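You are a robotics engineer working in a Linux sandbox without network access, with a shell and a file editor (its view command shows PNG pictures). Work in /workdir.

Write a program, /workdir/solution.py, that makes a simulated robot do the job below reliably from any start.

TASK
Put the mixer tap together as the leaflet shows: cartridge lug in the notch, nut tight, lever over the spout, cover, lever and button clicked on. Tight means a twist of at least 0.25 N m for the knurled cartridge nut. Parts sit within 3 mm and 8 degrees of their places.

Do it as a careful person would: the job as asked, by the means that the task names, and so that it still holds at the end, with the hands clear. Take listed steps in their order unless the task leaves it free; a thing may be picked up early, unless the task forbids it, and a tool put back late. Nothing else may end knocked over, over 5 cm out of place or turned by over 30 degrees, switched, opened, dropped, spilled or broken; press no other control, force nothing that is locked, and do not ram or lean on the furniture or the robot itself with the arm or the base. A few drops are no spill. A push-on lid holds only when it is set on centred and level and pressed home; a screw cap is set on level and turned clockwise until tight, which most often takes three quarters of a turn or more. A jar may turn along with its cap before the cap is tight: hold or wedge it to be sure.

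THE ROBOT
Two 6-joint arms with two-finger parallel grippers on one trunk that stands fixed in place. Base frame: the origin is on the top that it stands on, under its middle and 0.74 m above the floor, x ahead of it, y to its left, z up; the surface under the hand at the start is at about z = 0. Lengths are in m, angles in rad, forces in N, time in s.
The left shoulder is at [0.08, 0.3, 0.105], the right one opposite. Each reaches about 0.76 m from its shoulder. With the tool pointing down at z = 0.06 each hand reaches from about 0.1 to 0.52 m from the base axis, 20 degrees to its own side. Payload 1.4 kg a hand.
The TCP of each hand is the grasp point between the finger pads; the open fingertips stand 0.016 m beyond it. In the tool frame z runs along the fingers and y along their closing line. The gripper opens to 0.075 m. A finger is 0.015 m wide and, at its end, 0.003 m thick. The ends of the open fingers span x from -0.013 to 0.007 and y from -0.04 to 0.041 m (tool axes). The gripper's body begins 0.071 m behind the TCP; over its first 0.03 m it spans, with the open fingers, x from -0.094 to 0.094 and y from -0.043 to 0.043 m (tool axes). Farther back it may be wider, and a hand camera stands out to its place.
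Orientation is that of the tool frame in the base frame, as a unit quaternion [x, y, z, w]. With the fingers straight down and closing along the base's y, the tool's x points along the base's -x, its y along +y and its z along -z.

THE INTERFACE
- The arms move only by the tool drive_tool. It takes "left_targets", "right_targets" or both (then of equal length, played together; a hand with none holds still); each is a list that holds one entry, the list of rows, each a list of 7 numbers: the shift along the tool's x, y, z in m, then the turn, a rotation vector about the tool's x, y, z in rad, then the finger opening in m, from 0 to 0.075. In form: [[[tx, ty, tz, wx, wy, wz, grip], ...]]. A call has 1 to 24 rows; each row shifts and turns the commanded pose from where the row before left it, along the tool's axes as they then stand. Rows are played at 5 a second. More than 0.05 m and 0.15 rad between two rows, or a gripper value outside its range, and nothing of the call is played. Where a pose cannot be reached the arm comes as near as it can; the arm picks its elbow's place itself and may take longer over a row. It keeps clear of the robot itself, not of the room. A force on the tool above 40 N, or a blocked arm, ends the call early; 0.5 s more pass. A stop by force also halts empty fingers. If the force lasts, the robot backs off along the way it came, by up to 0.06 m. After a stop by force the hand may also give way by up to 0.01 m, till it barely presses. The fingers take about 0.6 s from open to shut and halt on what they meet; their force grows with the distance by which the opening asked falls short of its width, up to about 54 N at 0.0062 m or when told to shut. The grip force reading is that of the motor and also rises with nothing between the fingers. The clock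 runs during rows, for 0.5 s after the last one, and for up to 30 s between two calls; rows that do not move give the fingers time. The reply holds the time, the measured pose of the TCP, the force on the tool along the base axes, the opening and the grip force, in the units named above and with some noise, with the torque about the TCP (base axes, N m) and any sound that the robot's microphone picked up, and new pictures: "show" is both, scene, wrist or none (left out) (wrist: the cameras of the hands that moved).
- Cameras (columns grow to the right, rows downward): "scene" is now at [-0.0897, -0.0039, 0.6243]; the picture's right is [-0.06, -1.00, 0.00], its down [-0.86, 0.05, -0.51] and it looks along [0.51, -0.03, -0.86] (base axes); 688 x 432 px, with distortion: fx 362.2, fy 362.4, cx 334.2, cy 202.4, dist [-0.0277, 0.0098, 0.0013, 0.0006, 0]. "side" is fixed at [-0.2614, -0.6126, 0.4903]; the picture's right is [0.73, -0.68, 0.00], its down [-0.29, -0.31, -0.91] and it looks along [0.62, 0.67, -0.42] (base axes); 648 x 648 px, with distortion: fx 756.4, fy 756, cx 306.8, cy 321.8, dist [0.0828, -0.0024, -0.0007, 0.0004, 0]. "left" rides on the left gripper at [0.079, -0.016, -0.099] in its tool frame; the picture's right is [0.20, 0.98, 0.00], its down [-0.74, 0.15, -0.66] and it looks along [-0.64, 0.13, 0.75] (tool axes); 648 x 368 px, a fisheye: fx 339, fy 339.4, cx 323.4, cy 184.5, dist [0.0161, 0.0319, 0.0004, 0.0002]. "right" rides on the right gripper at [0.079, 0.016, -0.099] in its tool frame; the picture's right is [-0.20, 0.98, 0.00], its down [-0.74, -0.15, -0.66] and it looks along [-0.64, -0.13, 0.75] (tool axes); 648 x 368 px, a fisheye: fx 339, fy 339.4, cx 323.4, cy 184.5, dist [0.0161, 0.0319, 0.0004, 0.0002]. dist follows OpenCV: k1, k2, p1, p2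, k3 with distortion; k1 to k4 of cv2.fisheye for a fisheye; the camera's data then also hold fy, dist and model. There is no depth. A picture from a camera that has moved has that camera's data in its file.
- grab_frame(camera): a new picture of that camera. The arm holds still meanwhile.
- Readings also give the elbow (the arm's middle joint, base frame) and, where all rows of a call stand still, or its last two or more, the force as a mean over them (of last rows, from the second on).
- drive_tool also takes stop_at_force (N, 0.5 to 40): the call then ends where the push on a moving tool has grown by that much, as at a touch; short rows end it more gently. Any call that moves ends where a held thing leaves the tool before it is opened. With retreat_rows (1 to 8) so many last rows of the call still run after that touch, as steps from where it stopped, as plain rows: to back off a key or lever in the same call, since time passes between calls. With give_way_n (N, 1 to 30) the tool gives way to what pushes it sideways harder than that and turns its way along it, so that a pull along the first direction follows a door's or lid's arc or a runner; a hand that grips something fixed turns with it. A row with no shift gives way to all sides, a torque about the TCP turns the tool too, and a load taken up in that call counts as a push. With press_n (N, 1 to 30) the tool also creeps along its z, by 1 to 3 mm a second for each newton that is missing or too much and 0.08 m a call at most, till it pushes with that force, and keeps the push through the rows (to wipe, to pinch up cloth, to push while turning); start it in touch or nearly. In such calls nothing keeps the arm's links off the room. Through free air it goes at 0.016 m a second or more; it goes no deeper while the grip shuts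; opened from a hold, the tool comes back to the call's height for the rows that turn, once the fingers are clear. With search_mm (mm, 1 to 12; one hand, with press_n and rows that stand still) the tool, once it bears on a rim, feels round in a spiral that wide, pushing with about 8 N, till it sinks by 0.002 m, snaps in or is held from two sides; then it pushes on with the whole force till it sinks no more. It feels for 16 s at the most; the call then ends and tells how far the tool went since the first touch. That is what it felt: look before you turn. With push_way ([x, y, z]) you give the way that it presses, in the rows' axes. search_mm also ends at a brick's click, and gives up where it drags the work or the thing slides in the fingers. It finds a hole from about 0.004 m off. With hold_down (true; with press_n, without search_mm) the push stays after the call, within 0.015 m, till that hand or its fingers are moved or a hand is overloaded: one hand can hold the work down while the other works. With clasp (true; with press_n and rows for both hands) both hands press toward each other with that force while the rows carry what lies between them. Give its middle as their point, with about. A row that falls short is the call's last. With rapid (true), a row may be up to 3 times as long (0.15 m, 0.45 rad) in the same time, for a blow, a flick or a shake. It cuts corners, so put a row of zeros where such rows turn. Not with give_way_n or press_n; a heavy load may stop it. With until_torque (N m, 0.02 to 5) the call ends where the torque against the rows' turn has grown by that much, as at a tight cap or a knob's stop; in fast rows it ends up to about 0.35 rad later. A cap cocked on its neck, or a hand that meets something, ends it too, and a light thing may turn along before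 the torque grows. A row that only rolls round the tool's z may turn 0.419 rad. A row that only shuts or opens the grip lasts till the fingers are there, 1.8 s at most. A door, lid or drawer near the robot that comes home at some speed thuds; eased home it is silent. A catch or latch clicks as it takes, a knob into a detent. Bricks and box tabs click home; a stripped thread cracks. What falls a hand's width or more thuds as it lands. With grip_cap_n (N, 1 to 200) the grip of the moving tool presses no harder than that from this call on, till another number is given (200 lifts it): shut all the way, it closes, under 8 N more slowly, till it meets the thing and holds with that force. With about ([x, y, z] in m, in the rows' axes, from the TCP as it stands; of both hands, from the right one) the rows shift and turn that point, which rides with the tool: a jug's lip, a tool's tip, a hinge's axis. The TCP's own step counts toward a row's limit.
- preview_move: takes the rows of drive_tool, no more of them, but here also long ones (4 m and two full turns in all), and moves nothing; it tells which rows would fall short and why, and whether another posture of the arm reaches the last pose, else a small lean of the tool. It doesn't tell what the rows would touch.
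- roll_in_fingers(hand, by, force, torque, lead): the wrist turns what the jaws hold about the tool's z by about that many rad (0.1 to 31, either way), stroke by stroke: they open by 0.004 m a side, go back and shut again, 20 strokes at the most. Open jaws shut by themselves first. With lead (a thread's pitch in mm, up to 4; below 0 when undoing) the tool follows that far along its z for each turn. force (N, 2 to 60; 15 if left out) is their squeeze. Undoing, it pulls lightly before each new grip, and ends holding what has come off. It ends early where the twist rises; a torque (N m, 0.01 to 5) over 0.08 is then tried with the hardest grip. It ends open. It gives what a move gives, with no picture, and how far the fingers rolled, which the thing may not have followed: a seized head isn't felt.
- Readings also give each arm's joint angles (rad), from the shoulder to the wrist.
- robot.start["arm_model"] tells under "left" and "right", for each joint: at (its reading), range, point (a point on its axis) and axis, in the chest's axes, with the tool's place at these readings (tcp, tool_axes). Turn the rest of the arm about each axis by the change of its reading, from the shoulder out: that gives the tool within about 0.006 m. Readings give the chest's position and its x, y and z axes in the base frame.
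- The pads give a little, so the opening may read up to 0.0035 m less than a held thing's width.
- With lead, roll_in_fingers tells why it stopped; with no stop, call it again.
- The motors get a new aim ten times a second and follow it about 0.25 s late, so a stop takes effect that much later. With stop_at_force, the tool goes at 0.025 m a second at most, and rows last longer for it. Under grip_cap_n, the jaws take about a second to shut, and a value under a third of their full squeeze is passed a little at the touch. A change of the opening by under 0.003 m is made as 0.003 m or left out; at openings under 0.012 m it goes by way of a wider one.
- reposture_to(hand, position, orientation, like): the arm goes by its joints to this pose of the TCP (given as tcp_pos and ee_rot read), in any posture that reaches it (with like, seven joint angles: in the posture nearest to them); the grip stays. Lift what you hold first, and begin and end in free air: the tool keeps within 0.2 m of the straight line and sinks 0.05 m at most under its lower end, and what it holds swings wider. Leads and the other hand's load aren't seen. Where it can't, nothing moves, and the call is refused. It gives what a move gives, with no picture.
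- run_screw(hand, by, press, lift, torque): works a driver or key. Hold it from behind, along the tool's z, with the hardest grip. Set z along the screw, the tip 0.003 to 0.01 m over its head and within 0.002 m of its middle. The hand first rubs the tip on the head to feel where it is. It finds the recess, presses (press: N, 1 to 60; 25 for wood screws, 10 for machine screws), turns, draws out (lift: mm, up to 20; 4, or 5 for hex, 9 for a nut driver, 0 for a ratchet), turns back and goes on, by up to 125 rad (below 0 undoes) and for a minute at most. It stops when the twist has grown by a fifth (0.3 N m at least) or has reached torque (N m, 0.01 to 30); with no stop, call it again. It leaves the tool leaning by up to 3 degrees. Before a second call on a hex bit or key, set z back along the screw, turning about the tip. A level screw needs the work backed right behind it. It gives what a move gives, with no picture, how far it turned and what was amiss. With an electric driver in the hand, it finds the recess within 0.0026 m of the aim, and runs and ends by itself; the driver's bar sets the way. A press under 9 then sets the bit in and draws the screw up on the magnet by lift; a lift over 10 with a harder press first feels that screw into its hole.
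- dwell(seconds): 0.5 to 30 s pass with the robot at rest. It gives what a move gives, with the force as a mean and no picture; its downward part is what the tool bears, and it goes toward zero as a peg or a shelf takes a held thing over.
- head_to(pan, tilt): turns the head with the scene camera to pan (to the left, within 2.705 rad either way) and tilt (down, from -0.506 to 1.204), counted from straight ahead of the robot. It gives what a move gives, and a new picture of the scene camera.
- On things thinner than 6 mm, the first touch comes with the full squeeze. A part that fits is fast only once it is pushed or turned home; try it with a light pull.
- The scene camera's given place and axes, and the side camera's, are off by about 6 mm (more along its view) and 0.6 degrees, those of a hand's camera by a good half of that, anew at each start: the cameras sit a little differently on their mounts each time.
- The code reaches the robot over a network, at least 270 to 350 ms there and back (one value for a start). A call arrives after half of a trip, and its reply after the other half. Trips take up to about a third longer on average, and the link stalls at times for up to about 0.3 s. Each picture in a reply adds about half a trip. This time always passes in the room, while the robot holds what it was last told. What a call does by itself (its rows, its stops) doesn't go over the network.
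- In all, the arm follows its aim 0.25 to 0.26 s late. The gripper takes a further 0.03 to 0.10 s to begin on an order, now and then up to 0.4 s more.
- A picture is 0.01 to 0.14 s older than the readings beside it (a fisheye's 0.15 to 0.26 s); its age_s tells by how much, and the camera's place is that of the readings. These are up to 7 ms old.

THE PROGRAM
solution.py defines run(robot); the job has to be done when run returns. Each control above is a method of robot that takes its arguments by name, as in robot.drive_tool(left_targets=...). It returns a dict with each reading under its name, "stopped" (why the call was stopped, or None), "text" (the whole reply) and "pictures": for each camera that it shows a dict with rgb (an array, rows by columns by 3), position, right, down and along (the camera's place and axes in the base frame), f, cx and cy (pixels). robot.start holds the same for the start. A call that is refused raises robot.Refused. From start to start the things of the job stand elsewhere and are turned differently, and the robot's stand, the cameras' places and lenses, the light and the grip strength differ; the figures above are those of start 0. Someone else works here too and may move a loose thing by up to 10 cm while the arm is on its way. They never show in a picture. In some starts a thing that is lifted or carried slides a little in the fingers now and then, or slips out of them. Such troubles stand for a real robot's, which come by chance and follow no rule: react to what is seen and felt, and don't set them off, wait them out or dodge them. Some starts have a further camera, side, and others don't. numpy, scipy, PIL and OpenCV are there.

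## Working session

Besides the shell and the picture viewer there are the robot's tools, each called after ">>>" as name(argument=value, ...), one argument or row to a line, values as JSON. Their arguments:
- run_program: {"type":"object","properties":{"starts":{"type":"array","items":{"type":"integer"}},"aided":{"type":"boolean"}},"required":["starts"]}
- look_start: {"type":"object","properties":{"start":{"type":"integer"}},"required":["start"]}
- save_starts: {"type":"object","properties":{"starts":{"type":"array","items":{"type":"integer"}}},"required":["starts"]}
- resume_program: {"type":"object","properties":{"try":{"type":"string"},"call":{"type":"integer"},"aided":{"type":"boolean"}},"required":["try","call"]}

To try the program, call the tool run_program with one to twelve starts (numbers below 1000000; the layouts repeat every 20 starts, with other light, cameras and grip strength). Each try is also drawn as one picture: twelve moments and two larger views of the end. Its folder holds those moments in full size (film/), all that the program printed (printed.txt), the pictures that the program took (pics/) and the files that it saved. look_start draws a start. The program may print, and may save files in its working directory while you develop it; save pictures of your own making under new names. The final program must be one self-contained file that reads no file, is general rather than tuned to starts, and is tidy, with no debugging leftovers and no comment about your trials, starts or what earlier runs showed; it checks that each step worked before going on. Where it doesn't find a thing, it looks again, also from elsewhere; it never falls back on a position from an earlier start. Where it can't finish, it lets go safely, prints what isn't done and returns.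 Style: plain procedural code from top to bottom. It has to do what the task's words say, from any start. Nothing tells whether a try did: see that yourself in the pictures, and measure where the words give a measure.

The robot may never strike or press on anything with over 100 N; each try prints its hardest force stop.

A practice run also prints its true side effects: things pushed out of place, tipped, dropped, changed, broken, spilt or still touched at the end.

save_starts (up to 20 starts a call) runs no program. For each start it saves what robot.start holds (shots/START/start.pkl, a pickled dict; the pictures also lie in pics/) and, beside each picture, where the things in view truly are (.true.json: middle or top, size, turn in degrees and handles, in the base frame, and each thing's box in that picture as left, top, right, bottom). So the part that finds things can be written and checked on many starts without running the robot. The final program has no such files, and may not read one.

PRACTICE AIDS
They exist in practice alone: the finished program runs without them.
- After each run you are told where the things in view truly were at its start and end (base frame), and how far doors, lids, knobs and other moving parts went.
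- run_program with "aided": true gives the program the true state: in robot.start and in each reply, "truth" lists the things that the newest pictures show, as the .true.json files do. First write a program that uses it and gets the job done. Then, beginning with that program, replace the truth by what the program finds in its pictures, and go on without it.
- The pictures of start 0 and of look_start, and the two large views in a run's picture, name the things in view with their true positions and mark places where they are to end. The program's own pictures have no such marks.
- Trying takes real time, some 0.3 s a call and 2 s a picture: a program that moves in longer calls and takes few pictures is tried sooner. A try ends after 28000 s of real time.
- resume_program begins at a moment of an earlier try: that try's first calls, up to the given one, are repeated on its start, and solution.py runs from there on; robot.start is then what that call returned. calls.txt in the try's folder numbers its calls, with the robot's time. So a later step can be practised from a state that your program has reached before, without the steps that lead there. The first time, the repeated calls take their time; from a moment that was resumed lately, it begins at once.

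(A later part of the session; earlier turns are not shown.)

```bash
cd /workdir; cat src/d_*.py
```

```text
# ---------------------------------------------------------------- fitting the shapes to pictures

FOUND = 0.55  # the share of its edges that a thing has to show


def project(picture, points):
    """Pixels of points given in the camera's axes."""
    k = picture["dist"]
    x, y, z = np.moveaxis(points, -1, 0)
    r = np.hypot(x, y) + 1e-9
    if picture["model"] == "fisheye":
        t = np.minimum(np.arctan2(r, z), 1.6)
        t2 = t * t
        scale = t * (1 + t2 * (k[0] + t2 * (k[1] + t2 * (k[2] + t2 * k[3])))) / r
        u, v = x * scale, y * scale
    else:
        x, y = x / np.maximum(z, r / 2), y / np.maximum(z, r / 2)
        r2 = x * x + y * y
        scale = 1 + r2 * (k[0] + r2 * (k[1] + r2 * k[4]))
        u = x * scale + 2 * k[2] * x * y + k[3] * (r2 + 2 * x * x)
        v = y * scale + 2 * k[3] * x * y + k[2] * (r2 + 2 * y * y)
    return np.stack([u * picture["f"] + picture["cx"], v * picture["fy"] + picture["cy"]], -1)


def inside(picture, pixels, border=4):
    height, width = picture["rgb"].shape[:2]
    return np.all((pixels > border) & (pixels < [width - 1 - border, height - 1 - border]), -1)


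def colours(picture, pixels, blur):
    if blur not in picture:
        picture[blur] = cv2.GaussianBlur(picture["rgb"].astype(np.float32), (0, 0), blur)
    return cv2.remap(picture[blur], pixels.astype(np.float32), None, cv2.INTER_LINEAR, borderMode=cv2.BORDER_REPLICATE)


def unhidden(camera, name, points, eye=None):
    """Which of these points no other thing and no arm hides from the camera, where it is or from another place."""
    eye = pose(camera)[:3, 3] if eye is None else eye
    clear = np.ones(len(points), bool)
    for other in SHAPES:
        if other != name and other not in TRAYS and not missing(other):
            T = inv(pose(other))
            clear &= ~hidden(SHAPES[other], put(T, points), put(T, eye), -0.5 * MM)
    for hand in HANDS:
        if camera != hand + " camera":
            balls = arm_balls(hand, true_joints(hand), 0)[:ARM_BALLS]
            way, to = eye - points, balls[:, None, :3] - points
            along = (np.sum(to * way, 2) / np.sum(way * way, 1)).clip(0, 1)
            clear &= np.all(np.linalg.norm(to - along[..., None] * way, axis=2) > balls[:, 3:], 0)
    return clear


def visible_edges(picture, camera, name, seen):
    """The edge points of a shape that show if it has the pose `seen` in the camera's axes."""
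    eye = inv(seen)[:3, 3]
    rows = outline(SHAPES[name], eye)
    rows = rows[inside(picture, project(picture, put(seen, rows[:, :3])))]
    if "fingers" not in name:
        rows = rows[~hidden(SHAPES[name], rows[:, :3], eye)]
    return rows[unhidden(camera, name, put(pose(camera) @ seen, rows[:, :3]))]


def edge_pixels(picture, views, d):
    """For views (pose, edge points) moved by d: the pixels, their outward normals, how they move with d, and tints."""
    out = []
    for i, (seen, rows) in enumerate(views):
        seen = seen @ nudge(d[6 * i:6 * i + 6])
        pixels = project(picture, put(seen, rows[:, :3]))
        step = np.stack([project(picture, put(seen, rows[:, :3] + 1e-5 * e)) - pixels for e in np.eye(3)], 2) / 1e-5
        normals = np.einsum("nij,nj->ni", step, rows[:, 3:6])[:, ::-1] * [1, -1]
        normals /= np.linalg.norm(normals, axis=1, keepdims=True) + 1e-9
        normals *= np.where(np.einsum("ni,nij,nj->n", normals, step, rows[:, 6:9]) < 0, -1, 1)[:, None]
        slope = np.zeros((len(rows), 2, len(d)))
        slope[..., 6 * i:6 * i + 6] = np.concatenate([step, np.cross(rows[:, None, :3], step)], 2)
        out.append((pixels, normals, slope, rows[:, 10:]))
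    return [np.concatenate(parts) for parts in zip(*out)]


def tint_agrees(inner, outer, tint):
    change = np.sum(np.log((inner + 12) / (outer + 12)) * tint, -1)
    return np.where(tint.any(-1), (change / 0.12).clip(0, 1), 1)


def edge_strength(picture, pixels, normals, tint, width):
    """How well the picture shows an edge at these pixels, give or take the width."""
    inner, outer = (colours(picture, pixels + s * width * normals, width / 2) for s in (-1, 1))
    contrast = np.sum((inner - outer) ** 2, -1) / ((inner + outer).mean(-1) / 2 + 40) ** 2
    return contrast / (contrast + 0.06) * tint_agrees(inner, outer, tint)


def probe(picture, pixels, normals, tint, reach):
    """The edges that the picture shows along each normal: their offsets and their strengths."""
    steps = np.arange(-reach - 3, reach + 3.1, 0.5)
    lines = pixels[:, None] + steps[:, None] * normals[:, None]
    profile = sum(colours(picture, lines + t * (normals[:, ::-1] * [1, -1])[:, None], 0.7) for t in (-1.2, 0, 1.2)) / 3
    slope = np.linalg.norm(profile[:, 2:] - profile[:, :-2], axis=2)
    a, b, c = slope[:, 4:-6], slope[:, 5:-5], slope[:, 6:-4]
    contrast = (b / (profile[:, 6:-6].mean(2) + 40)) ** 2
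    strength = np.where((b > a) & (b >= c), contrast / (contrast + 0.01), 0)
    offsets = steps[6:-6] + 0.25 * np.clip((c - a) / (2 * b - a - c + 1e-6), -1, 1)
    return offsets, strength * tint_agrees(profile[:, 1:-11], profile[:, 11:-1], tint[:, None])


def refine(picture, views, prior, d, widths):
    """Moves views onto the nearest edges. Gives a score, the move, the edges' information and which were found."""
    stiffness = np.linalg.inv(prior)
    pixels, normals, slope, tint = edge_pixels(picture, views, d)
    offsets, strength = probe(picture, pixels, normals, tint, int(2 * widths[0] + 2))
    J, step = np.einsum("ni,nij->nj", normals, slope), np.zeros(len(d))
    for width in np.repeat(widths, 3):
        near = strength * np.exp(-0.5 * ((offsets - (J @ step)[:, None]) / width) ** 2)
        total = near.sum(1) + 1e-12
        weight = total / (total + 0.15) / (2 * width ** 2)
        information = J.T @ (J * weight[:, None])
        step = np.linalg.solve(information + stiffness, J.T @ (weight * np.sum(near * offsets, 1) / total) - stiffness @ d)
    d = d + step
    return np.log1p(total / 0.15).sum() - 0.7 * d @ stiffness @ d, d, information, total / (total + 0.15)


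def likely_moves(picture, views, prior, count=6):
    """Draws moves of the views from their prior and keeps those that best meet the picture's edges."""
    found = edge_pixels(picture, views, np.zeros(len(prior)))
    pixels, normals, slope, tint = (part[::len(part) // 160 + 1] for part in found)
    root = np.linalg.cholesky(prior)
    _, sizes, ways = np.linalg.svd((slope @ root).reshape(-1, len(prior)) / np.sqrt(len(pixels)), full_matrices=False)
    root, sizes = root @ ways[sizes > 0.2].T, sizes[sizes > 0.2]
    slope = (slope @ root).reshape(2 * len(pixels), -1).T
    draws, reach = np.zeros((1, len(sizes))), 1.6 * sizes.max(initial=0)
    while reach > 1.2:
        width = float(np.clip(np.round(reach / 3), 2, 5))
        scatter = np.minimum(reach / sizes, 1.6) * RANDOM.uniform(0.5, 1.2, (1000, 1))
        draws = np.vstack([draws, draws[np.arange(1000) % len(draws)] + RANDOM.normal(0, scatter)])
        moved = pixels + (draws @ slope).reshape(len(draws), -1, 2)
        score = edge_strength(picture, moved, normals, tint, width).sum(1) - 1.5 * np.linalg.norm(draws, axis=1)
        kept = []
        for i in np.argsort(-score)[:150]:
            if len(kept) < 20 and np.all(np.linalg.norm((draws[kept] - draws[i]) * sizes, axis=1) > width):
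                kept.append(i)
        draws, reach = draws[kept], min(reach / 2, 5.0)
    return [np.zeros(len(prior))] + list(draws[:count] @ root.T)


def match(picture, camera, names):
    """Fits things to a picture together. Gives how well each of their edge points was found, and what that teaches."""
    views = {name: (relative(name, camera), visible_edges(picture, camera, name, relative(name, camera)))
             for name in names if not missing(name)}
    names = [name for name in views if len(views[name][1]) >= 12]
    if not names:
        return {}, None
    views = [views[name] for name in names]
    G = np.vstack([relative_leverage(name, camera) for name in names])
    prior = G @ COVARIANCE @ G.T + np.kron(np.eye(len(names)), spread(0.2, 0.2, 0.15, 0.15))
    tries = [refine(picture, views, prior, d, (2.0, 1.3)) for d in likely_moves(picture, views, prior)]
    d = max(tries, key=lambda result: result[0])[1]
    for widths in ((1.3, 1.0), (0.8,)):
        views = [(seen, visible_edges(picture, camera, name, seen @ nudge(move)))
                 for name, (seen, _), move in zip(names, views, d.reshape(-1, 6))]
        if not any(len(rows) for _, rows in views):
            return {}, None
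        _, d, information, found = refine(picture, views, prior, d, widths)
    return dict(zip(names, np.split(found, np.cumsum([len(rows) for _, rows in views])))), (G, prior, d, information)


def share(found):
    return np.sum(found) / (len(found) + 1)


def fit(picture, camera, names):
    """Learns from those of the things that show where they are believed to be. Gives the edge points found of each."""
    found, lesson = match(picture, camera, names)
    worst = min(found, key=lambda name: share(found[name]), default=None)
    if worst and share(found[worst]) < FOUND:
        return {**found, **fit(picture, camera, [name for name in found if name != worst])}
    if lesson:
        learn(*lesson)
    return found


# ---------------------------------------------------------------- searching

def floor_at(places):
    """The height of the table, tray or slab under each of these places."""
    height = np.zeros(len(places))
    for name, top in zip((*TRAYS, "tap"), (TRAY_FLOOR, TRAY_FLOOR, SLAB_TOP)):
        planes, local = SHAPES[name]["blocks"][0], put(inv(pose(name)), places[:, :3] * [1, 1, 0] + [0, 0, 0.002])
        height[(local @ planes[:, :3].T + planes[:, 3]).max(1) < 0] = top
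    return height


def showing(name, eye):
    rows = outline(SHAPES[name], eye)
    return rows[~hidden(SHAPES[name], rows[:, :3], eye)]


def placed(points, places):
    """The points, turned and shifted to each of the places (x, y, z, yaw)."""
    return points @ Rotation.from_euler("z", places[:, 3:]).as_matrix().transpose(0, 2, 1) + places[:, None, :3]


def place_scores(picture, camera, name, rest, places, count, width):
    """How well so many edge points meet the picture, for a thing that rests at each of the places."""
    toward, into = pose(camera)[:3, 3] - places[:, :3], inv(pose(camera))
    sides = np.round(wrap(np.arctan2(toward[:, 1], toward[:, 0]) - places[:, 3]) / 0.35)
    far, high = np.median(np.hypot(toward[:, 0], toward[:, 1])), np.median(toward[:, 2])
    scores = np.zeros(len(places))
    for side in np.unique(sides):
        rows = showing(name, put(inv(rest) @ turn(2, side * 0.35), np.array([far, 0, high])))
        rows = rows[np.linspace(0, len(rows) - 1, min(count, len(rows))).astype(int)]
        for batch in np.array_split(np.flatnonzero(sides == side), np.sum(sides == side) // 4000 + 1):
            pixels, along, out = (project(picture, put(into, placed(put(rest, rows[:, :3] + step), places[batch])))
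                                  for step in (0, MM * rows[:, 3:6], MM * rows[:, 6:9]))
            normals = (along - pixels)[..., ::-1] * [1, -1]
            normals *= np.where(np.sum(normals * (out - pixels), 2, keepdims=True) < 0, -1, 1)
            normals /= np.linalg.norm(normals, axis=2, keepdims=True) + 1e-9
            scores[batch] = np.mean(edge_strength(picture, pixels, normals, rows[:, 10:], width) * inside(picture, pixels), 1)
    return scores


def painted(picture, camera, name, rest, places):
    """Whether the picture shows a part's colour where the part would be, for each of the places."""
    if name not in PAINT or not len(places):
        return np.ones(len(places), bool)
    radius, height, colour, leeway = PAINT[name]
    points = placed(put(rest, ring(radius, height)[::2, :3]), places)
    seen = np.log(colours(picture, project(picture, put(inv(pose(camera)), points)), 0.7) + 12)
    return np.linalg.norm(np.median(seen[..., ::2] - seen[..., 1:2], 1) - colour, axis=1) < leeway


def search_area(name):
    """The ranges of x and y in which a thing is sought: a tray on its side of the robot, the rest before the leaflet."""
    if name in TRAYS:
        return (0.12, 0.6), (0, 0.55) if name == "left tray" else (-0.55, 0)
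    x, y = NOW["leaflet"]
    return (0.07, x), (y - 0.45, y + 0.45)


def candidates(picture, camera, name, rest):
    """The poses at which a thing, resting in this way, best meets the picture."""
    pitch, turns = (4 if name in PARTS else 12) * MM, name not in PARTS or name in KEYED or lying(rest)
    places = np.stack(np.meshgrid(*(np.arange(*ends, pitch) for ends in search_area(name)), 0, 0), -1).reshape(-1, 4)
    places = places[inside(picture, project(picture, put(inv(pose(camera)), places[:, :3])))]
    if name in PARTS and len(places):
        places[:, 2] = floor_at(places)
        for other in ("tap", *PARTS):
            places = places[distance(SHAPES[other], put(inv(pose(other)), places[:, :3] + [0, 0, 0.008])) > 0.004]
        places = places[unhidden(camera, name, places[:, :3] + [0, 0, 0.012])]
    toward = pose(camera)[:2, 3] - places[:, :2]
    places[:, 3] = np.arctan2(toward[:, 1], toward[:, 0])
    places = [places + [0, 0, 0, 0.35 * i] for i in range(18 if turns else 1)]
    places = np.vstack([some[painted(picture, camera, name, rest, some)] for some in places])
    if not len(places):
        return []
    size = picture["f"] * pitch / np.median(np.linalg.norm(places[:, :3] - pose(camera)[:3, 3], axis=1))
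    for step, count, keep in ((1, 24, 150), (0.5, 60, 30), (0.25, 150, 5)):
        if step < 1:
            scatter = step * np.array([pitch, pitch, 0, 0.35 * turns])
            places = np.repeat(places, 30, 0) + RANDOM.normal(0, scatter, (30 * len(places), 4))
        scores = place_scores(picture, camera, name, rest, places, count, float(np.clip(np.round(0.7 * size * step), 2, 7)))
        kept = []
        for i in np.argsort(-scores)[:3000]:
            apart = np.c_[(places[kept, :2] - places[i, :2]) / pitch, wrap(places[kept, 3] - places[i, 3]) / 0.35]
            if len(kept) < keep and np.all(np.linalg.norm(apart, axis=1) > 0.6 / step):
                kept.append(i)
        places = places[kept]
    return [upright(*place) @ rest for place in places]


def suppose(name, T, across):
    """Believes a thing to lie, to perch on the tap or to stand (the rod in its stand) at a pose. Gives what is there."""
    if lying(T):
        A = adjoint(inv(T) @ shift(*T[:3, 3]))
        believe(name, None, T, A @ spread(across, 3, 4, 6) @ A.T)
    elif T[2, 3] > 1.5 * SLAB_TOP:
        believe(name, "tap", inv(pose("tap")) @ T, spread(2, 3, 7, 10))
    else:
        names = [name, "rod stand"] if name == "rod" else [name]
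        for each in names:
            believe(each, None, T, spread(across, 0.3, 0.2, 6))
        return names
    return [name]


def search(picture, camera, name):
    """Seeks a missing thing all over a picture.

    A part has to show more clearly in an unlikely place, and where it was believed to be in vain before.
    """
    def near_loss(T):
        return any(np.linalg.norm(T[:2, 3] - place[:2]) < 0.12 for place in LOST_AT[name])

    beliefs, best, poses = remember(), (0, None), candidates(picture, camera, name, np.eye(4))
    if name in PARTS and name != "lever" and LOST_AT[name]:
        poses += candidates(picture, camera, name, on_its_side(name))
    if name in PARTS and near_loss(pose("tap")):
        poses += [pose("tap") @ seat(name, height) for height in np.arange(SEAT[name], RIM[name] + 0.002, 0.005)]
    for T in poses:
        likely = name not in PARTS or near_loss(T) or floor_at(T[None, :3, 3])[0] == TRAY_FLOOR
        in_vain = sum(np.linalg.norm(T[:3, 3] - place) < 0.02 for place in LOST_AT[name][1:])
        names = suppose(name, T, 3)
        found = np.hstack([[], *match(picture, camera, names)[0].values()])
        whole = sum(len(showing(each, relative(camera, each)[:3, 3])) for each in names)
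        worth = np.sum(found - 0.45) / whole - (0.16 if likely else 0.25) - 0.02 * in_vain
        best = (worth, T) if worth > best[0] else best
        recall(beliefs)
    if best[1] is not None and share(fit(picture, camera, suppose(name, best[1], 40)).get(name, [])) < FOUND:
        recall(beliefs)


def track(picture, camera, name):
    """Fits a held part, which may have slid between the pads."""
    loosen(name, spread(0.2, 0.2, 0.3, 0.3))
    beliefs, firm = remember(), match(picture, camera, [name])[0].get(name, [])
    A = adjoint(inv(LOCAL[name]))
    loosen(name, A @ np.diag(np.array([3 * MM, 0.5 * MM, 4 * MM, 1 * DEG, 8 * DEG, 2 * DEG]) ** 2) @ A.T)
    if share(match(picture, camera, [name])[0].get(name, [])) < share(firm) + 0.08:
        recall(beliefs)
    return fit(picture, camera, [name])


def photograph(camera):
    return NOW["robot"].grab_frame(camera=camera)["pictures"][camera]


def look(camera, needed=None, picture=None):
    """Learns from all that a picture shows, notes what is gone from its place and seeks what is missing.

    The thing that is needed has to show. Parts are too small for the scene camera to find.
    """
    picture, camera = picture or photograph(camera), camera + " camera"
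    found = fit(picture, camera, [name for name in THINGS if PARENT[name] not in HANDS])
    for name in PARTS:
        if PARENT[name] in HANDS and camera != "scene camera":
            found.update(track(picture, camera, name))
    gone = []
    for name in THINGS:
        if PARENT[name] is None and not missing(name):
            edges = np.hstack([[], *(found[each] for each in found if name in (each, PARENT[each]))])
            in_view = len(edges) > 0.5 * len(showing(name, relative(camera, name)[:3, 3]))
            if share(edges) < (0.5 if name == needed else 0.35 * in_view):
                gone.append(name)
    for name in gone:
        lose(name)
    for name in filter(missing, TRAYS):
        search(picture, camera, name)
    if not any(map(missing, TRAYS)):
        NOW["leaflet"] = (pose(TRAYS[0]) + pose(TRAYS[1]))[:2, 3] / 2 + [0.147, 0]
    if "leaflet" in NOW and missing("tap"):
        search(picture, camera, "tap")
    if camera != "scene camera" and not missing("tap"):
        for name in filter(missing, PARTS):
            search(picture, camera, name)
    if needed in gone:
        raise Trouble(f"the {needed} is not where it was")
    return found
```

```bash
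cd /workdir; cat src/e_*.py src/f_*.py
```

```text
# ---------------------------------------------------------------- keeping clear

LINK_BALLS = np.array([[0, 0, 0, -70, 60], [0, 0, 0, 0, 62]] + [[1, 0, 0, z, 46] for z in (60, 110, 160, 210, 264)]
                      + [[2, 20, 0, 45, 48]] + [[2, x, 0, 60, 36] for x in (75, 120, 165, 205)]
                      + [[3, 0, 0, 0, 42], [3, 0, 0, -70, 42], [3, 45, 0, -70, 36], [5, 0, 0, -45, 38],
                         [6, 79, 0, -99, 26]])  # link, place, radius
ARM_BALLS = len(LINK_BALLS)
BODY_BALLS = np.array([[x, y, -90, 26] for x in (-70, -40, -5) for y in (-22, 22)] + [[40, 0, -108, 20]])
FINGER_BALLS = np.array([[1, 1, 11, 5], [-3, 2, 0, 8], [-14, 3, -12, 10], [-2, 3, -16, 10], [-6, 8, -38, 14],
                         [-34, 6, -38, 16], [-6, 11, -60, 16], [-44, 10, -60, 18], [-76, 11, -62, 18]])
POLE = np.array([[0.03 - 0.2 * z, 0, z, 0.065 if z < 0.1 else 0.04] for z in np.arange(0.02, 0.62, 0.05)])
FOOT_PLATES = np.array([[0.07, y + aside, 0.04, 0.055] for y in (-0.3, 0.3) for aside in (-0.08, 0, 0.08)])


def other_hand(hand):
    return HANDS[hand == "left"]


def held_by(hand):
    return next((name for name in PARTS if PARENT[name] == hand), None)


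def load_balls(name):
    """Balls that fill a part, in its own axes."""
    balls = [[0, 0, z, outer] for _, _, outer, z0, z1 in SHAPES[name]["tubes"]
             for z in np.linspace(min(z0 + outer / 2, z1), max(z1 - outer / 2, z0), 2)]
    return np.array(balls + [[x * MM, 0, 19 * MM, 11 * MM] for x in (35, 55, 76) if name == "lever"])


def arm_balls(hand, q, opening, load=None):
    frames = links(hand, q)
    balls = [np.r_[put(frames[link], np.array(rest[:3]) * MM), rest[3] * MM] for link, *rest in LINK_BALLS.tolist()]
    fingers = FINGER_BALLS * MM + [0, opening / 2, 0, 0]
    own = np.vstack([BODY_BALLS * MM, fingers, fingers * [1, -1, 1, 1]])
    if load:
        carried = load_balls(load[0])
        own = np.vstack([own, np.c_[put(load[1], carried[:, :3]), carried[:, 3]]])
    return np.vstack([balls, np.c_[put(frames[6], own[:, :3]), own[:, 3]]])


def load_of(hand):
    name = held_by(hand)
    return name and (name, LOCAL[name])


def gap(some, others):
    return (np.linalg.norm(some[:, None, :3] - others[:, :3], axis=2) - some[:, 3:] - others[:, 3]).min()


def surroundings(hand, skip=(), alone=False):
    """What an arm has to keep clear of: the things that no hand holds, the robot's trunk and the other arm."""
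    things = [(SHAPES[name], inv(pose(name))) for name in ("tap", "rod stand", *PARTS)
              if name not in skip and PARENT[name] not in HANDS]
    other = other_hand(hand)
    balls = arm_balls(other, true_joints(other), NOW[other + " opening"], load_of(other))
    return things, np.vstack([POLE, FOOT_PLATES, balls[:2] if alone else balls + [0, 0, 0, 0.03]])


def safe_floor():
    """The height that the hands keep above: that of the tallest thing whose place is not known."""
    return 0.1 if missing("tap") or missing("rod stand") else 0.06 if any(map(missing, PARTS)) else TRAY_FLOOR


def clearance(hand, q, opening, around, load=None, floor=0.0):
    """The room between an arm and: the floor (for all but the fingertips, a tray's rim), the robot, the postures that
    the robot would not take, the leaflet that leans back behind the trays, and each thing."""
    balls = arm_balls(hand, q, opening, load)
    moving, radius = balls[5:, :3], balls[5:, 3]
    rim = 0.013 * (np.linalg.norm(moving - tool_at(hand, q)[:3, 3], axis=1) > 0.04 + opening / 4)
    x, y = NOW.get("leaflet", (1, 0))
    before = (x + 0.7 * moving[:, 2] - moving[:, 0]) / np.hypot(1, 0.7)
    beside = np.maximum(np.abs(moving[:, 1] - y) - 0.215, moving[:, 2] - 0.27)
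    return np.array([(moving[:, 2] - radius - rim).min() - floor, gap(balls[5:], around[1]), gap(balls[14:], balls[:6]) - 0.018,
                     min((0.3 * np.abs(q - barred).max() - 0.04 for barred in NOW[hand + " barred"]), default=1),
                     (np.maximum(before, beside) - radius).min(),
                     *((distance(model, put(T, moving)) - radius).min() for model, T in around[0])])


def route(hand, goal, room=0.025):
    """Joint waypoints to a goal. Near either end the room may be as small as it is there."""
    start, around, floor = true_joints(hand), surroundings(hand), safe_floor()
    opening = max(NOW[hand + " opening"], NOW[hand + " grip"])

    def free(q):
        return clearance(hand, q, opening, around, load_of(hand), floor)

    def needed(q):
        return np.minimum(room, np.minimum(*(there + 0.04 * np.abs(q - end).max() for end, there in ends)))

    def open_way(a, b):
        way = np.linspace(a, b, int(np.abs(a - b).max() / 0.05) + 2)
        return all(np.all(free(q) > needed(q)) for q in RANDOM.permutation(way))

    ends = [(q, free(q) - 0.002) for q in (start, goal)]
    if open_way(start, goal):
        return [goal]
    for size in (0.15, 0.3, 0.5, 0.8):
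        lift = [0, -size / 2, -size / 2, 0, 0, 0]
        ways = [[np.clip(q + lift + RANDOM.normal(0, size / 2, 6), LOWEST + 0.1, HIGHEST - 0.1) for q in middles]
                for middles in ([(start + goal) / 2], [start], [goal], [start, goal]) for _ in range(30)]
        for way in sorted(ways, key=lambda w: np.linalg.norm(np.diff([start, *w, goal], axis=0), axis=1).sum()):
            if all(map(open_way, [start] + way, way + [goal])):
                return way + [goal]
    raise Trouble(f"the {hand} arm finds no free way")


# ---------------------------------------------------------------- moving
# The joints stick: they trail their aim by DRAG, and a short kick of the aim beyond BREAKAWAY makes them creep.
# Both grow with the lever of the arm's weight.

DRAG = np.array([0.45, 1.0, 0.9, 0.95, 0.95, 1.05]) * DEG
SAG = np.array([0, 0.25, 0.1, 0, 0, 0]) * DEG
BREAKAWAY = {hand: np.array([[1.05, 2.25, 1.9, 1.8, 1.55, 1.4], [0.9, 2.05, 1.55, 1.3, 1.55, 1.45]]) * DEG for hand in HANDS}


def extra_lever(hand, q):
    """How much farther than usual the TCP stands out from each joint."""
    return -point_jacobian(hand, q)[2] - [0, 0.33, 0.28, 0.04, 0, 0]


def drag(hand, q):
    return np.maximum(DRAG + extra_lever(hand, q) * [0, 3.3 * DEG, 0, 0, 0, 0], 0.4 * DEG)


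def play(hand, aims, grip=None, **options):
    """Leads the arm's aim through these joint readings, at least one row for each."""
    NOW[hand + " grip"] = grip = float(np.clip(NOW[hand + " grip"] if grip is None else grip, 0, 0.075))
    rows = []
    for q in np.clip(aims, LOWEST, HIGHEST):
        here, goal = tool_at(hand, NOW[hand + " aim"]), tool_at(hand, q)
        d = twist(inv(here) @ goal)
        count = int(max(np.linalg.norm(d[:3]) / 0.048, np.linalg.norm(d[3:]) / 0.145)) + 1
        way = [between(here, goal, i / count) for i in range(count + 1)]
        rows += [[*twist(inv(a) @ b).tolist(), grip] for a, b in zip(way, way[1:])]
        NOW[hand + " aim"] = q
    for first in range(0, len(rows), 24):
        reply = NOW["robot"].drive_tool(**{hand + "_targets": [rows[first:first + 24]]}, **options)
        take_reply(reply)
        name, fell_short = held_by(hand), "out of reach" in reply["text"]
        if "snap" in reply["text"]:
            NOW["clicked"] = name
        if fell_short:
            NOW[hand + " barred"].append(true_joints(hand))
        if fell_short or reply["stopped"]:
            NOW[hand + " aim"], NOW[hand + " stopped"] = NOW[hand + " joints"], True
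            if name:
                take_reply(NOW["robot"].dwell(seconds=1.5))
        if name and NOW[hand + " opening"] < WIDTH[name] - 0.006:
            lose(name)
            raise Trouble(f"the {name} slipped out of the fingers")
        if fell_short or reply["stopped"]:
            raise Trouble(f"the {hand} arm was stopped ({reply['stopped'] or 'out of reach'})")


def restate_aim(hand):
    """After a stop the arm's aim is only roughly known, so it is set anew once the hand is in free air."""
    NOW[hand + " aim"] = np.clip(rest(hand), LOWEST + 0.02, HIGHEST - 0.02)
    T = read_pose(hand, NOW[hand + " aim"])
    try:
        take_reply(NOW["robot"].reposture_to(hand=hand, position=T[:3, 3].tolist(), like=NOW["reply"][hand + "_joint angles"],
                                             orientation=Rotation.from_matrix(T[:3, :3]).as_quat().tolist()))
    except NOW["robot"].Refused:
        pass


def rest(hand):
    """The aim at which the joints stay where they are."""
    return NOW[hand + " joints"] - SAG


def set_grip(hand, opening, **options):
    play(hand, [NOW[hand + " aim"]] * 2, opening, **options)


def aim_for(hand, q):
    """The aim that brings a joint without friction to these true angles."""
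    return q - yielding(hand, q) - joint_error(hand) - SAG


def follow(hand, path, grip=None):
    """Moves through true joint angles, with the aim so far ahead as the joints drag. Where the arm then stands tells
    where its aim really is."""
    if np.isnan(path).any():
        raise Trouble(f"the {hand} arm cannot reach there")
    way = np.clip(np.diff([true_joints(hand), *path], axis=0) / (0.15 * DEG), -1, 1)
    aims = np.array([aim_for(hand, q) for q in path]) + way * BACKLASH * np.eye(6)[0]
    leads = aims + way * drag(hand, path[-1])
    play(hand, [*leads, leads[-1], aims[-1]], grip)
    miss = np.clip(rest(hand) - aims[-1], -0.75 * DEG, 0.75 * DEG) * np.abs(way[-1])
    NOW[hand + " aim"] = NOW[hand + " aim"] + 0.22 * miss


def travel(hand, goal, grip=None, room=0.025):
    """Goes to true joint angles by a free way."""
    if joint_room(goal) < -0.1:
        raise Trouble(f"the {hand} arm cannot reach there")
    if NOW.pop(hand + " stopped", False):
        restate_aim(hand)
    path, a = [], true_joints(hand)
    for b in route(hand, goal, room):
        for count in range(1, 80):
            way = np.linspace(a, b, count + 1)
            steps = np.array([twist(inv(tool_at(hand, p)) @ tool_at(hand, q)) for p, q in zip(way, way[1:])])
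            if np.linalg.norm(steps[:, :3], axis=1).max() < 0.036 and np.linalg.norm(steps[:, 3:], axis=1).max() < 0.11:
                break
        path, a = path + list(way[1:]), b
    if len(path) > 1:
        path.insert(-1, 0.3 * path[-2] + 0.7 * path[-1])
    follow(hand, path, grip)


def glide(hand, goal, step=0.008):
    """Moves the tool along a straight line."""
    start = pose(hand)
    d = twist(inv(start) @ goal)
    count = int(max(np.linalg.norm(d[:3]) / step, np.linalg.norm(d[3:]) / 0.06)) + 1
    follow(hand, [joints_near(hand, between(start, goal, (i + 1) / count)) for i in range(count)])


def kick(hand, wanted):
    """Makes the joints creep by these small angles, and learns how hard each has to be kicked."""
    before, way = NOW[hand + " joints"], np.sign(wanted) * (np.abs(wanted) > 0.04 * DEG)
    wanted *= min(1, 0.9 * DEG / np.abs(wanted).max())
    wanted[0] += abs(way[0]) * NOW[hand + " slack"] + way[0] * BACKLASH
    entry = (way > 0).astype(int), np.arange(6)
    needed = BREAKAWAY[hand][entry] + extra_lever(hand, before) * ([0, 6, 3, 6, 0, 0] - 3.5 * way) * DEG
    play(hand, [rest(hand) + way * np.maximum(needed, 0.5 * DEG) + np.abs(way) * wanted / 0.6, rest(hand) + wanted])
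    short = way * (wanted - NOW[hand + " joints"] + before)
    BREAKAWAY[hand][entry] = np.clip(BREAKAWAY[hand][entry] + np.clip(0.5 * short, -0.3 * DEG, 0.12 * DEG), DRAG, 3.2 * DRAG)


def settle(hand, goal, within, rounds, point=np.eye(4)):
    """Creeps until a frame that rides on the tool has the goal pose, minding its place more than its turn.

    Gives how far it then is from there, in the base's axes.
    """
    for _ in range(rounds):
        here = pose(hand) @ point
        scale = np.array([1, 1, 0.7, 0.05, 0.05, 0.05])
        miss = twist(inv(here) @ goal) * scale
        if np.linalg.norm(miss) < within:
            break
        J = scale[:, None] * (adjoint(inv(here)) @ jacobian(hand, true_joints(hand)))
        cost = np.diag([0.02, 0.02, 0.02, 0.008, 0.008, 0.004]) * min(1, 1.5 * MM / np.linalg.norm(miss))
        kick(hand, np.linalg.solve(J.T @ J + cost ** 2, J.T @ miss))
    return (pose(hand) @ point - goal)[:3, 3]


STIFFNESS = np.array([70, 80, 80, 15, 15, 15])  # N m for each radian by which a joint lags its aim


def bear(hand, tools, spot, force, hold=2, **options):
    """Leads the tool through these poses while it pushes down at a spot with this force."""
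    path = np.array([joints_for(hand, tool) for tool in tools])
    way = np.clip(np.diff(path, axis=0, prepend=path[:1]) / (0.15 * DEG), -1, 1)
    load = np.r_[0, 0, -force, -force * spot[1], force * spot[0], 0]
    aims = [aim_for(hand, q) + jacobian(hand, q).T @ load / STIFFNESS for q in path]
    play(hand, [*(aims + way * 0.85 * DRAG)] + aims[-1:] * hold, **options)


# ---------------------------------------------------------------- choosing grips and views

def by_part(*values, unit=MM):
    return {name: np.multiply(value, unit) for name, value in zip(PARTS, values)}


#                  seal, cartridge, nut, cover, lever, button, rod
TIPS = by_part(5.5, 29, 8, 12, 7, 3, 82)  # the height of the fingertips on the part
WIDTH = by_part(34.5, 24.2, 50.4, 57.2, 42, 19, 13.4)  # its width there
SQUEEZE = by_part(25, 40, 25, 200, 200, 200, 200, unit=1)  # the most that the fingers press on it, in newtons
RIM = by_part(112, 112, 154, 154, 154, 169, 72)  # the height on the tap at which its foot meets the first rim
RELEASE = by_part(108.5, 96, 107.5, 100, 138, 163, 58)  # that at which it is let go
SEAT = by_part(84, 96, 108, 100, 138, 163, 35)  # that at which it comes to rest
TUBE = -44 * MM
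PARKED = {hand: np.array([side * 0.35, -0.1, 1.1, 1.35, 0, 0]) for hand, side in zip(HANDS, (1, -1))}


def seat(name, height):
    """The pose on the tap of a part whose foot is at this height."""
    return shift(TUBE if name == "rod" else 0, 0, height)


def grip_frame(name, yaw, lean):
    """The pose of a leaning tool in the axes of the part that it holds."""
    height = TIPS[name] + 0.005 * np.cos(lean) + max(0.0055 * np.sin(lean) + 0.001, -0.009 * np.sin(lean))
    return upright(0, 0, height, yaw) @ turn(1, -lean) @ DOWN @ shift(-0.002, 0, -0.010)


def open_for(name, play_room):
    return min(WIDTH[name] + play_room, 0.075)


def ease(hand, tool, rise, opening, around):
    """How comfortably an arm holds a pose and rises from it: above 0 where it has room to spare."""
    joints = [joints_for(hand, shift(z=z) @ tool) for z in (0, rise)]
    room = (min(map(joint_room, joints)) - 0.07) / 0.23
    if room < -0.3:
        return -1.0
    free = (min(clearance(hand, q, opening, around, floor=-0.005).min() for q in joints) - 0.002) / 0.01
    low, high = sorted((min(room, 1), min(free, 1)))
    return low * (1 + 0.3 * max(high, 0))


def ease_to_take(hand, name, tool, around):
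    return ease(hand, tool, 0.045, open_for(name, 0.026), around)


def best_goal(hand, name, grip, goals, around):
    """The ease and the one of these poses at which a hand with this grip best lets a part go."""
    eases = [ease(hand, goal @ grip, RIM[name] + 0.015 - goal[2, 3] if goal[2, 3] > 0.03 else 0.045, open_for(name, 0.01), around)
             for goal in goals]
    return max(eases), goals[int(np.argmax(eases))]


def turned_every_way(T):
    return [T @ turn(2, yaw * DEG) for yaw in range(0, 360, 10)]


def goals_on_tap(name):
    T = pose("tap") @ seat(name, RELEASE[name])
    return [T] if name in KEYED else turned_every_way(T)


def grips(name, place):
    """The leans and grips for a part that has this pose. One that lies is taken slantwise from its top end, the
    fingertips clear of the floor, so that the hand can turn it upright."""
    if not lying(place):
        return [(lean, grip_frame(name, yaw, lean)) for lean in np.arange(10, 56, 5) * DEG
                for yaw in np.arange(0, 360, 10) * DEG if name != "lever" or abs(np.sin(yaw)) < 0.55]
    down, lift = np.arctan2(-place[2, 1], -place[2, 0]), inv(place) @ shift(z=max(0.011 - WIDTH[name] / 2, 0)) @ place
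    return [(s * lean, lift @ grip_frame(name, down + np.pi * (s < 0), s * lean)) for lean in np.arange(45, 86, 5) * DEG for s in (-1, 1)]


def choose_grip(name, place, goals):
    """The worth, hand and grip that do best for bringing a part from a pose to one of the goals."""
    best = 0, None, None
    for hand in HANDS if goals else ():
        around, put_ease = surroundings(hand, skip=(name,), alone=True), {}
        for lean, grip in grips(name, place):
            take_ease = ease_to_take(hand, name, place @ grip, around)
            if take_ease > 0:
                if lean not in put_ease or name in KEYED:
                    put_ease[lean] = best_goal(hand, name, grip, goals, around)[0]
                worth = min(take_ease, put_ease[lean]) + 0.1 * max(take_ease, put_ease[lean]) + 1.5 - abs(lean)
                if put_ease[lean] > 0 and worth > best[0]:
                    best = worth, hand, grip
    return best


def free_spots(name):
    """For each tray, the place on it with the most room for a part; for the rod, its stand."""
    if name == "rod":
        return [pose("rod stand")]
    spots = []
    for tray in TRAYS:
        grid = put(pose(tray), np.array([(x, y, 15) for x in (-50, -25, 0, 25, 50) for y in (-30, 0, 30)]) * MM)
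        room = np.min([distance(model, put(T, grid)) for model, T in surroundings("left", skip=(name,))[0]], 0)
        best = np.argmax(np.minimum(room, 0.11) - 0.2 * np.linalg.norm(grid - pose(tray)[:3, 3], axis=1))
        spots.append(shift(*grid[best, :2], TRAY_FLOOR))
    return spots


def stopovers(name):
    """Poses on the trays from which a part can well be brought to the tap."""
    places = [spot @ turn(2, yaw * DEG) for spot in free_spots(name) for yaw in range(0, 360, 30 if name in KEYED else 360)]
    worths = [choose_grip(name, place, goals_on_tap(name))[0] for place in places]
    places = [place for place, worth in zip(places, worths) if worth > 0.75 * max(worths)]
    return places if name in KEYED else [T for place in places for T in turned_every_way(place)]


def viewing_joints(hand, spot, away, worth):
    """Joint angles at which a hand's camera sees a spot past its fingers, from this far away.

    Among the poses with room around them it takes the one of most worth(way, q), `way` pointing to the camera.
    """
    around, floor, options = surroundings(hand), safe_floor(), []
    draws = RANDOM.uniform((-np.pi, 0.15, -1.5, 0.9, 0.05), (np.pi, 1.4, 1.5, 1.25, 0.3), (3000, 5))
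    for bearing, height, roll, far, aside in draws:
        toward = upright(*spot, bearing) @ turn(1, np.pi / 2 + height) @ turn(2, np.pi / 2 + roll)
        q = joints_for(hand, toward @ shift(z=-far * away) @ turn(0, -aside) @ inv(LOCAL[hand + " camera"]))
        if joint_room(q) > 0.1:
            options.append((worth(-toward[:3, 2], q) - far, q))
    for _, q in sorted(options, key=lambda option: -option[0]):
        if clearance(hand, q, 0.075, around, floor=floor).min() > 0.03:
            return q
    raise Trouble(f"the {hand} hand finds no viewpoint")
```

```bash
cd /workdir; cat src/dbg.py; cat dev/env.py; cat dev/plan1.py; cat build.sh; cat src/x1.py; cat dev/ed.py
```

```text
# ================================================================ DEV ONLY
import pickle, time, os, functools, traceback
np.set_printoptions(precision=2, suppress=True, linewidth=220)
TRUE_NAME={'tap':'tap body','seal':'seal plate','cartridge':'tap cartridge','rod':'waste rod','nut':'knurled cartridge nut','cover':'dome cover','lever':'tap lever','button':'lever button','left tray':'green cartridge tray','right tray':'green lever tray'}
DBG=dict(calls=0,truth={},log=[],pics=0,t0=time.time(),draw=True,save=True,file=None,depth=0)
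def say(*a,loud=False):
    s=' '.join(map(str,a))
    if DBG['file']: DBG['file'].write(f"c{DBG['calls']} "+'  '*DBG['depth']+s+'\n'); DBG['file'].flush()
    if loud or DBG.get('loud'): print(f"c{DBG['calls']}",s)
def true_pose(name,truth=None):
    t=(truth or DBG['truth'])[TRUE_NAME[name]]; yaw=np.radians(t['yaw']-90); c=np.array(t['centre']); c[2]=t['foot_top_z'][0]
    return upright(*c,yaw)@shift({'tap':-0.0243,'lever':-0.0325,'cartridge':0.0015}.get(name,0))
class Spy:
    def __init__(s,robot): s.r=robot; s.start=robot.start; s.Refused=robot.Refused; s.note(robot.start)
    def note(s,r):
        DBG['fresh']=[t['name'] for t in r.get('truth') or []]
        for t in r.get('truth') or []: DBG['truth'][t['name']]=t
    def __getattr__(s,n):
        def f(**k):
            try: r=getattr(s.r,n)(**k)
            except s.Refused as e: say('REFUSED',n,str(e)[:200],loud=True); raise
            DBG['calls']+=1; s.note(r)
            extra=[l for l in r['text'].split('\n') if l.strip() and not l.startswith(('left_','right_','chest','head','time_s')) and 'joints allow' not in l]
            if extra and n not in('grab_frame','head_to'): say('!',n,' | '.join(extra)[:260],loud=not('snap' in extra[0] or 'torque grew' in extra[0]))
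            DBG['log'].append(dict(n=n,call=DBG['calls'],k=k,r={a:b for a,b in r.items() if a!='pictures'},aim={h:NOW.get(h+' aim') for h in HANDS}))
            return r
        return f
def state():
    import copy
    return copy.deepcopy(dict(NOW={k:v for k,v in NOW.items() if k not in('robot','reply')},COVARIANCE=COVARIANCE,PARENT=PARENT,LOCAL=LOCAL,JOINT_ERROR=JOINT_ERROR,BREAKAWAY=BREAKAWAY,LAST_SEEN=LAST_SEEN,calls=DBG['calls'],truth=DBG['truth'],fresh=DBG.get('fresh'),reply={k:v for k,v in NOW['reply'].items() if k!='pictures'}))
def checkpoint(tag):
    if not DBG['save']: return
    pickle.dump(state(),open(f'cp_{DBG["calls"]}.pkl','wb')); pickle.dump(DBG['log'],open('log.pkl','wb'))
    say(f"== {tag}: sim {NOW['reply']['time_s']:.0f}s real {time.time()-DBG['t0']:.0f}s cpu {time.process_time():.0f}s pics {DBG['pics']}",loud=tag=='end')
def restore(s,robot=None):
    import copy
    s=pickle.load(open(s,'rb')) if isinstance(s,str) else copy.deepcopy(s)
    NOW.clear(); NOW.update(s['NOW']); NOW['robot']=robot; NOW['reply']=s['reply']; COVARIANCE[:]=s['COVARIANCE']
    for k in ('PARENT','LOCAL','JOINT_ERROR','BREAKAWAY','LAST_SEEN'): globals()[k].clear(); globals()[k].update(s.get(k,{}))
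    DBG['calls']=s['calls']; DBG['truth']=s['truth']; DBG['fresh']=s.get('fresh') or []
    for h in HANDS: SHAPES[h+' fingers']=finger_shape(NOW[h+' opening'])
def drawing(picture,camera,names,scale=1.5):
    im=cv2.resize(picture['rgb'][:,:,::-1],None,fx=scale,fy=scale,interpolation=cv2.INTER_CUBIC)
    for n in names:
        if missing(n): continue
        seen=relative(n,camera+' camera'); rows=visible_edges(picture,camera+' camera',n,seen)
        for u in project(picture,put(seen,rows[:,:3])): cv2.circle(im,tuple((((u+0.5)*scale-0.5)*16).astype(int).tolist()),14,(255,0,255),-1,cv2.LINE_AA,4)
    return im[::-1,::-1].copy() if camera in HANDS else im
def mmdeg(d): return np.r_[d[:3]/MM,d[3:]/DEG]
def sds(C): return mmdeg(np.sqrt(np.abs(np.diag(C))))
def err(name):
    if name not in TRUE_NAME or TRUE_NAME[name] not in DBG.get('fresh',()) or missing(name): return ''
    T=true_pose(name); P=pose(name)
    return f" e{((P-T)[:3,3]/MM).round(1)}"+(f" y{wrap(heading(P)-heading(T))/DEG:.0f}" if name in(*KEYED,'tap') else '')+f" t{tilt(P)/DEG:.0f}/{DBG['truth'][TRUE_NAME[name]]['tilt']}"
def where(name): return 'missing' if missing(name) else f"{pose(name)[:3,3].round(3).tolist()} yaw {heading(pose(name))/DEG:.0f} tilt {tilt(pose(name))/DEG:.0f}"
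def from_truth(robot):
    for n in TRUE_NAME:
        T=true_pose(n)
        if 'tray' in n: T=upright(*T[:2,3],0)
        believe(n,None,T,spread(1,0.2,0.1,1) if n not in PARTS else spread(1,0.3,0.2,2))
    believe('rod stand',None,LOCAL['rod'].copy(),spread(1,0.3,0.2,2)); NOW["leaflet"]=(pose(TRAYS[0])+pose(TRAYS[1]))[:2,3]/2+[0.147,0]
def rel(name):
    d=mmdeg(twist(relative(name,'tap'))); h=PARENT[name] if PARENT[name] in HANDS else 'left'; r=NOW['reply']
    return f"rel {d[:3].round(1)} tilt {tilt(relative(name,'tap'))/DEG:.1f} yaw {heading(relative(name,'tap'))/DEG:.1f} F {r.get(h+'_wrist_force')} w {r.get(h+'_gripper_width')}"
def around(name):
    def deco(g):
        f=globals()[name]; globals()[name]=lambda *a,**k: g(f,*a,**k)
    return deco
@around('look')
def _(f,camera,needed=None,picture=None):
    picture=picture or photograph(camera); k=DBG['pics']; DBG['pics']+=1; before=state(); out={}; t=time.process_time()
    if DBG['save']:
        os.makedirs('dbg',exist_ok=True)
        pickle.dump(dict(state=before,camera=camera,needed=needed,picture={a:b for a,b in picture.items() if isinstance(a,str)}),open(f'dbg/{k:03d}.pkl','wb'))
    try: out=f(camera,needed,picture); return out
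    finally:
        if DBG['save']: cv2.imwrite(f'dbg/{k:03d}.jpg',drawing(picture,camera,THINGS))
        say(f'pic {k} {camera} {time.process_time()-t:.1f}s:','|'.join(f'{n[:7]} {share(s):.2f}/{len(s)}{err(n) if n in(needed,DBG.get("part")) else ""}' for n,s in out.items()))
@around('search')
def _(f,picture,camera,name):
    f(picture,camera,name)
    if not missing(name): say('found',name,where(name),err(name),loud=name in LAST_SEEN)
@around('lose')
def _(f,name): say('LOSE',name,where(name),'pic',DBG['pics']-1,loud=True); f(name)
@around('track')
def _(f,picture,camera,name):
    before=LOCAL[name]; out=f(picture,camera,name); d=mmdeg(twist(LOCAL[name]@inv(before))); d[:3]=(LOCAL[name]-before)[:3,3]/MM
    if np.abs(d[:3]).max()>2 or np.abs(d[3:]).max()>3 or share(out.get(name,[]))<FOUND: say('SLID',name,d.round(1),f'{share(out.get(name,[])):.2f} pic',DBG['pics']-1,loud=True)
    if TRUE_NAME[name] in DBG.get('fresh',()):
        t=DBG['truth'][TRUE_NAME[name]]; e=(pose(name)-true_pose(name))[:3,3]/MM
        if np.abs(e).max()>3 or abs(t['tilt']-tilt(pose(name))/DEG)>3.5: say('BADFIT',name,err(name),'pic',DBG['pics']-1,loud=True)
    return out
def _step(n):
    @around(n)
    def _(f,*a,**k):
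        if n in('fit_part','screw_nut','calibrate','clear_hands'): DBG['part']=a[0] if a else 'nut'; checkpoint(n+str(a))
        say(n,*[x for x in a if isinstance(x,(str,float,int))]); DBG['depth']+=1
        try: out=f(*a,**k)
        except Trouble as e:
            if DBG['depth']==1: say('TROUBLE',n,*a[:1],e,loud=True)
            raise
        finally: DBG['depth']-=1
        if n in('line_up','lower','push_home','confirm'): say('->',rel(a[0]))
        if n=='find_lug': say('->',where('cartridge'))
        if n=='screw_nut': say('nut turns',round(NOW['nut turned']/2/np.pi,2),'twist',DBG.get('twist'),loud=True)
        return out
for n in('fit_part','screw_nut','calibrate','clear_hands','fetch','find_lug','set_down','line_up','lower','push_home','confirm','back_off'): _step(n)
@around('reach_for')
def _(f,name,hand,grip):
    T=pose(name)@grip; say('grip',name,hand,f'lean {np.arccos(-T[2,2])/DEG:.0f} yaw {np.arctan2(-T[1,0],-T[0,0])/DEG:.0f}'); f(name,hand,grip)
@around('longest_stroke')
def _(f): o=f(); say('stroke',o[0],np.array(o[1:])/DEG); return o
@around('bear')
def _(f,hand,tools,spot,force,**k):
    try: return f(hand,tools,spot,force,**k)
    finally:
        if held_by(hand): say('bear',force,len(tools),rel(held_by(hand)))
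        else: DBG['twist']=round(twist_on_tap(hand),2); say('turn',len(tools),f"{NOW['nut turned']/2/np.pi:.2f}",f'yaw {heading(pose(hand)@DOWN)/DEG:.1f} twist',DBG['twist'])
@around('run')
def _(f,robot):
    DBG['file']=open('log.txt','w')
    try: (globals().get('main') or f)(Spy(robot))
    finally: checkpoint('end')
import glob,sys
sys.path.insert(0,'/workdir/dev')
exec(''.join(open(f).read() for f in sorted(glob.glob('/workdir/src/[a-z]_*.py')))+open('/workdir/src/dbg.py').read())
from sheet import tile
DBG['save']=False
class Fake:
    Refused=KeyError
    def __init__(s,n):
        import json
        s.start=pickle.load(open(f'/workdir/shots/{n}/start.pkl','rb'))
        s.start['truth']=[t for c in('left','right','side','scene') for t in json.load(open(f'/workdir/shots/{n}/pics/000_{c}.true.json'))['things']]
def fresh(n):
    NOW.clear(); COVARIANCE[:]=0; PARENT.clear(); LOCAL.clear(); LAST_SEEN.clear(); DBG['truth']={}
    for k in JOINT_ERROR: JOINT_ERROR[k][:]=0
    r=Spy(Fake(n)); begin(r); return r
exec(open("/workdir/dev/env.py").read())
def desc(name,place,hand,grip):
    T=place@grip; return f"{hand[0]}{np.arccos(-T[2,2])/DEG:.0f}"
for n in map(int,sys.argv[1].split(',')):
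    r=fresh(n); from_truth(r); t=time.time(); line=f'{n}: '
    for h in HANDS: NOW[h+' joints']=PARKED[h].copy()
    for name in PARTS:
        w,hand,grip=choose_grip(name,pose(name),goals_on_tap(name))
        if hand is None:
            S=stopovers(name); w2,hand,grip=choose_grip(name,pose(name),S); line+=f'[stop {len(S)} {w2:.2f} '
            c,goal=best_goal(hand,name,grip,S,surroundings(hand,skip=(name,),alone=True)); line+=f'{desc(name,pose(name),hand,grip)} to {goal[:2,3]} {heading(goal)/DEG:.0f}] '
            believe(name,None,goal,0); w,hand,grip=choose_grip(name,pose(name),goals_on_tap(name))
        line+=f'{name[:3]} {desc(name,pose(name),hand,grip)} {w:.2f} | '
        if name=="rod":
            c,goal=best_goal(hand,name,grip,goals_on_tap(name),surroundings(hand,skip=(name,),alone=True)); x,y,_=(inv(pose("tap")@seat(name,0))@goal@grip@LOCAL[hand+" camera"])[:3,3]; line+=f"bearing {np.arctan2(y,x)/DEG:.0f} ease {c:.2f} "
        believe(name,'tap',seat(name,SEAT[name]),0)
        if name=='nut':
            NOW['nut turned']=0; o=longest_stroke(); line+=f'stroke {o[0][0]}{o[1]/DEG:.0f} {(o[2]-o[3])/DEG:.0f} | '
    print(line,f'{time.time()-t:.0f}s',flush=True)
#!/bin/bash
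# build.sh exp.py -> solution.py with the dev layer
cd /workdir/src; cat [a-z]_*.py dbg.py "$@" > /workdir/solution.py


def main(robot):
    begin(robot); out=[]; R=np.random.default_rng(int(abs(robot.start['left_tcp_pos'][0]*1e4+robot.start['right_tcp_pos'][2]*1e7)))
    for name in TRAYS: pass
    NOW['leaflet']=(1,0)
    for hand in HANDS: follow(hand,np.linspace(true_joints(hand),PARKED[hand],12)[1:])
    for hand in HANDS:
        s=1 if hand=='left' else -1
        mid=joints_for(hand,upright(0.33,s*0.1,0.17,-s*0.3)@turn(1,-0.5)@DOWN)
        follow(hand,np.linspace(true_joints(hand),mid,14)[1:])
        T0=read_pose(hand,NOW[hand+' aim']); n=0; o=other_hand(hand); O=arm_balls(o,true_joints(o),0.075)
        while n<450:
            T=upright(R.uniform(0.05,0.36),s*R.uniform(-0.3,0.55),R.uniform(0.008,0.06) if n%3 else R.uniform(0.06,0.17),R.uniform(-np.pi,np.pi))@turn(1,-R.uniform(-0.5,1.0))@DOWN
            q=joints_for(hand,T)
            if joint_room(q)<0.08: continue
            b=arm_balls(hand,q,0.06); g1,g2,g3=gap(b[14:],b[:6]),gap(b[2:],POLE),gap(b[2:],O)
            if (b[7:,2]-b[7:,3]).min()<-0.005 or min(g1,g2,g3)<0.01 or (b[14:,0]-b[14:,3]).min()>0.17: continue
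            q1=q+[0,-0.1,-0.35,0.1,0,0]
            A,B=read_pose(hand,q1),read_pose(hand,q)
            try: r=robot.r.preview_move(**{hand+'_targets':[[[*twist(inv(T0)@A).tolist(),0.06],[*twist(inv(A)@B).tolist(),0.06]]]})
            except robot.Refused as e: continue
            out.append((hand,q,g1,g2,g3,r['text'])); n+=1
        follow(hand,np.linspace(true_joints(hand),PARKED[hand],14)[1:])
    pickle.dump(out,open('prev.pkl','wb'))
def sub(path,old,new):
    path='/workdir/src/'+path; s=open(path).read(); assert s.count(old)==1,(path,old,s.count(old)); open(path,'w').write(s.replace(old,new))
def span(path,start,end,new):
    path='/workdir/src/'+path; s=open(path).read(); a=s.index(start); b=s.index(end,a) if end else len(s); open(path,'w').write(s[:a]+new+s[b:])
```

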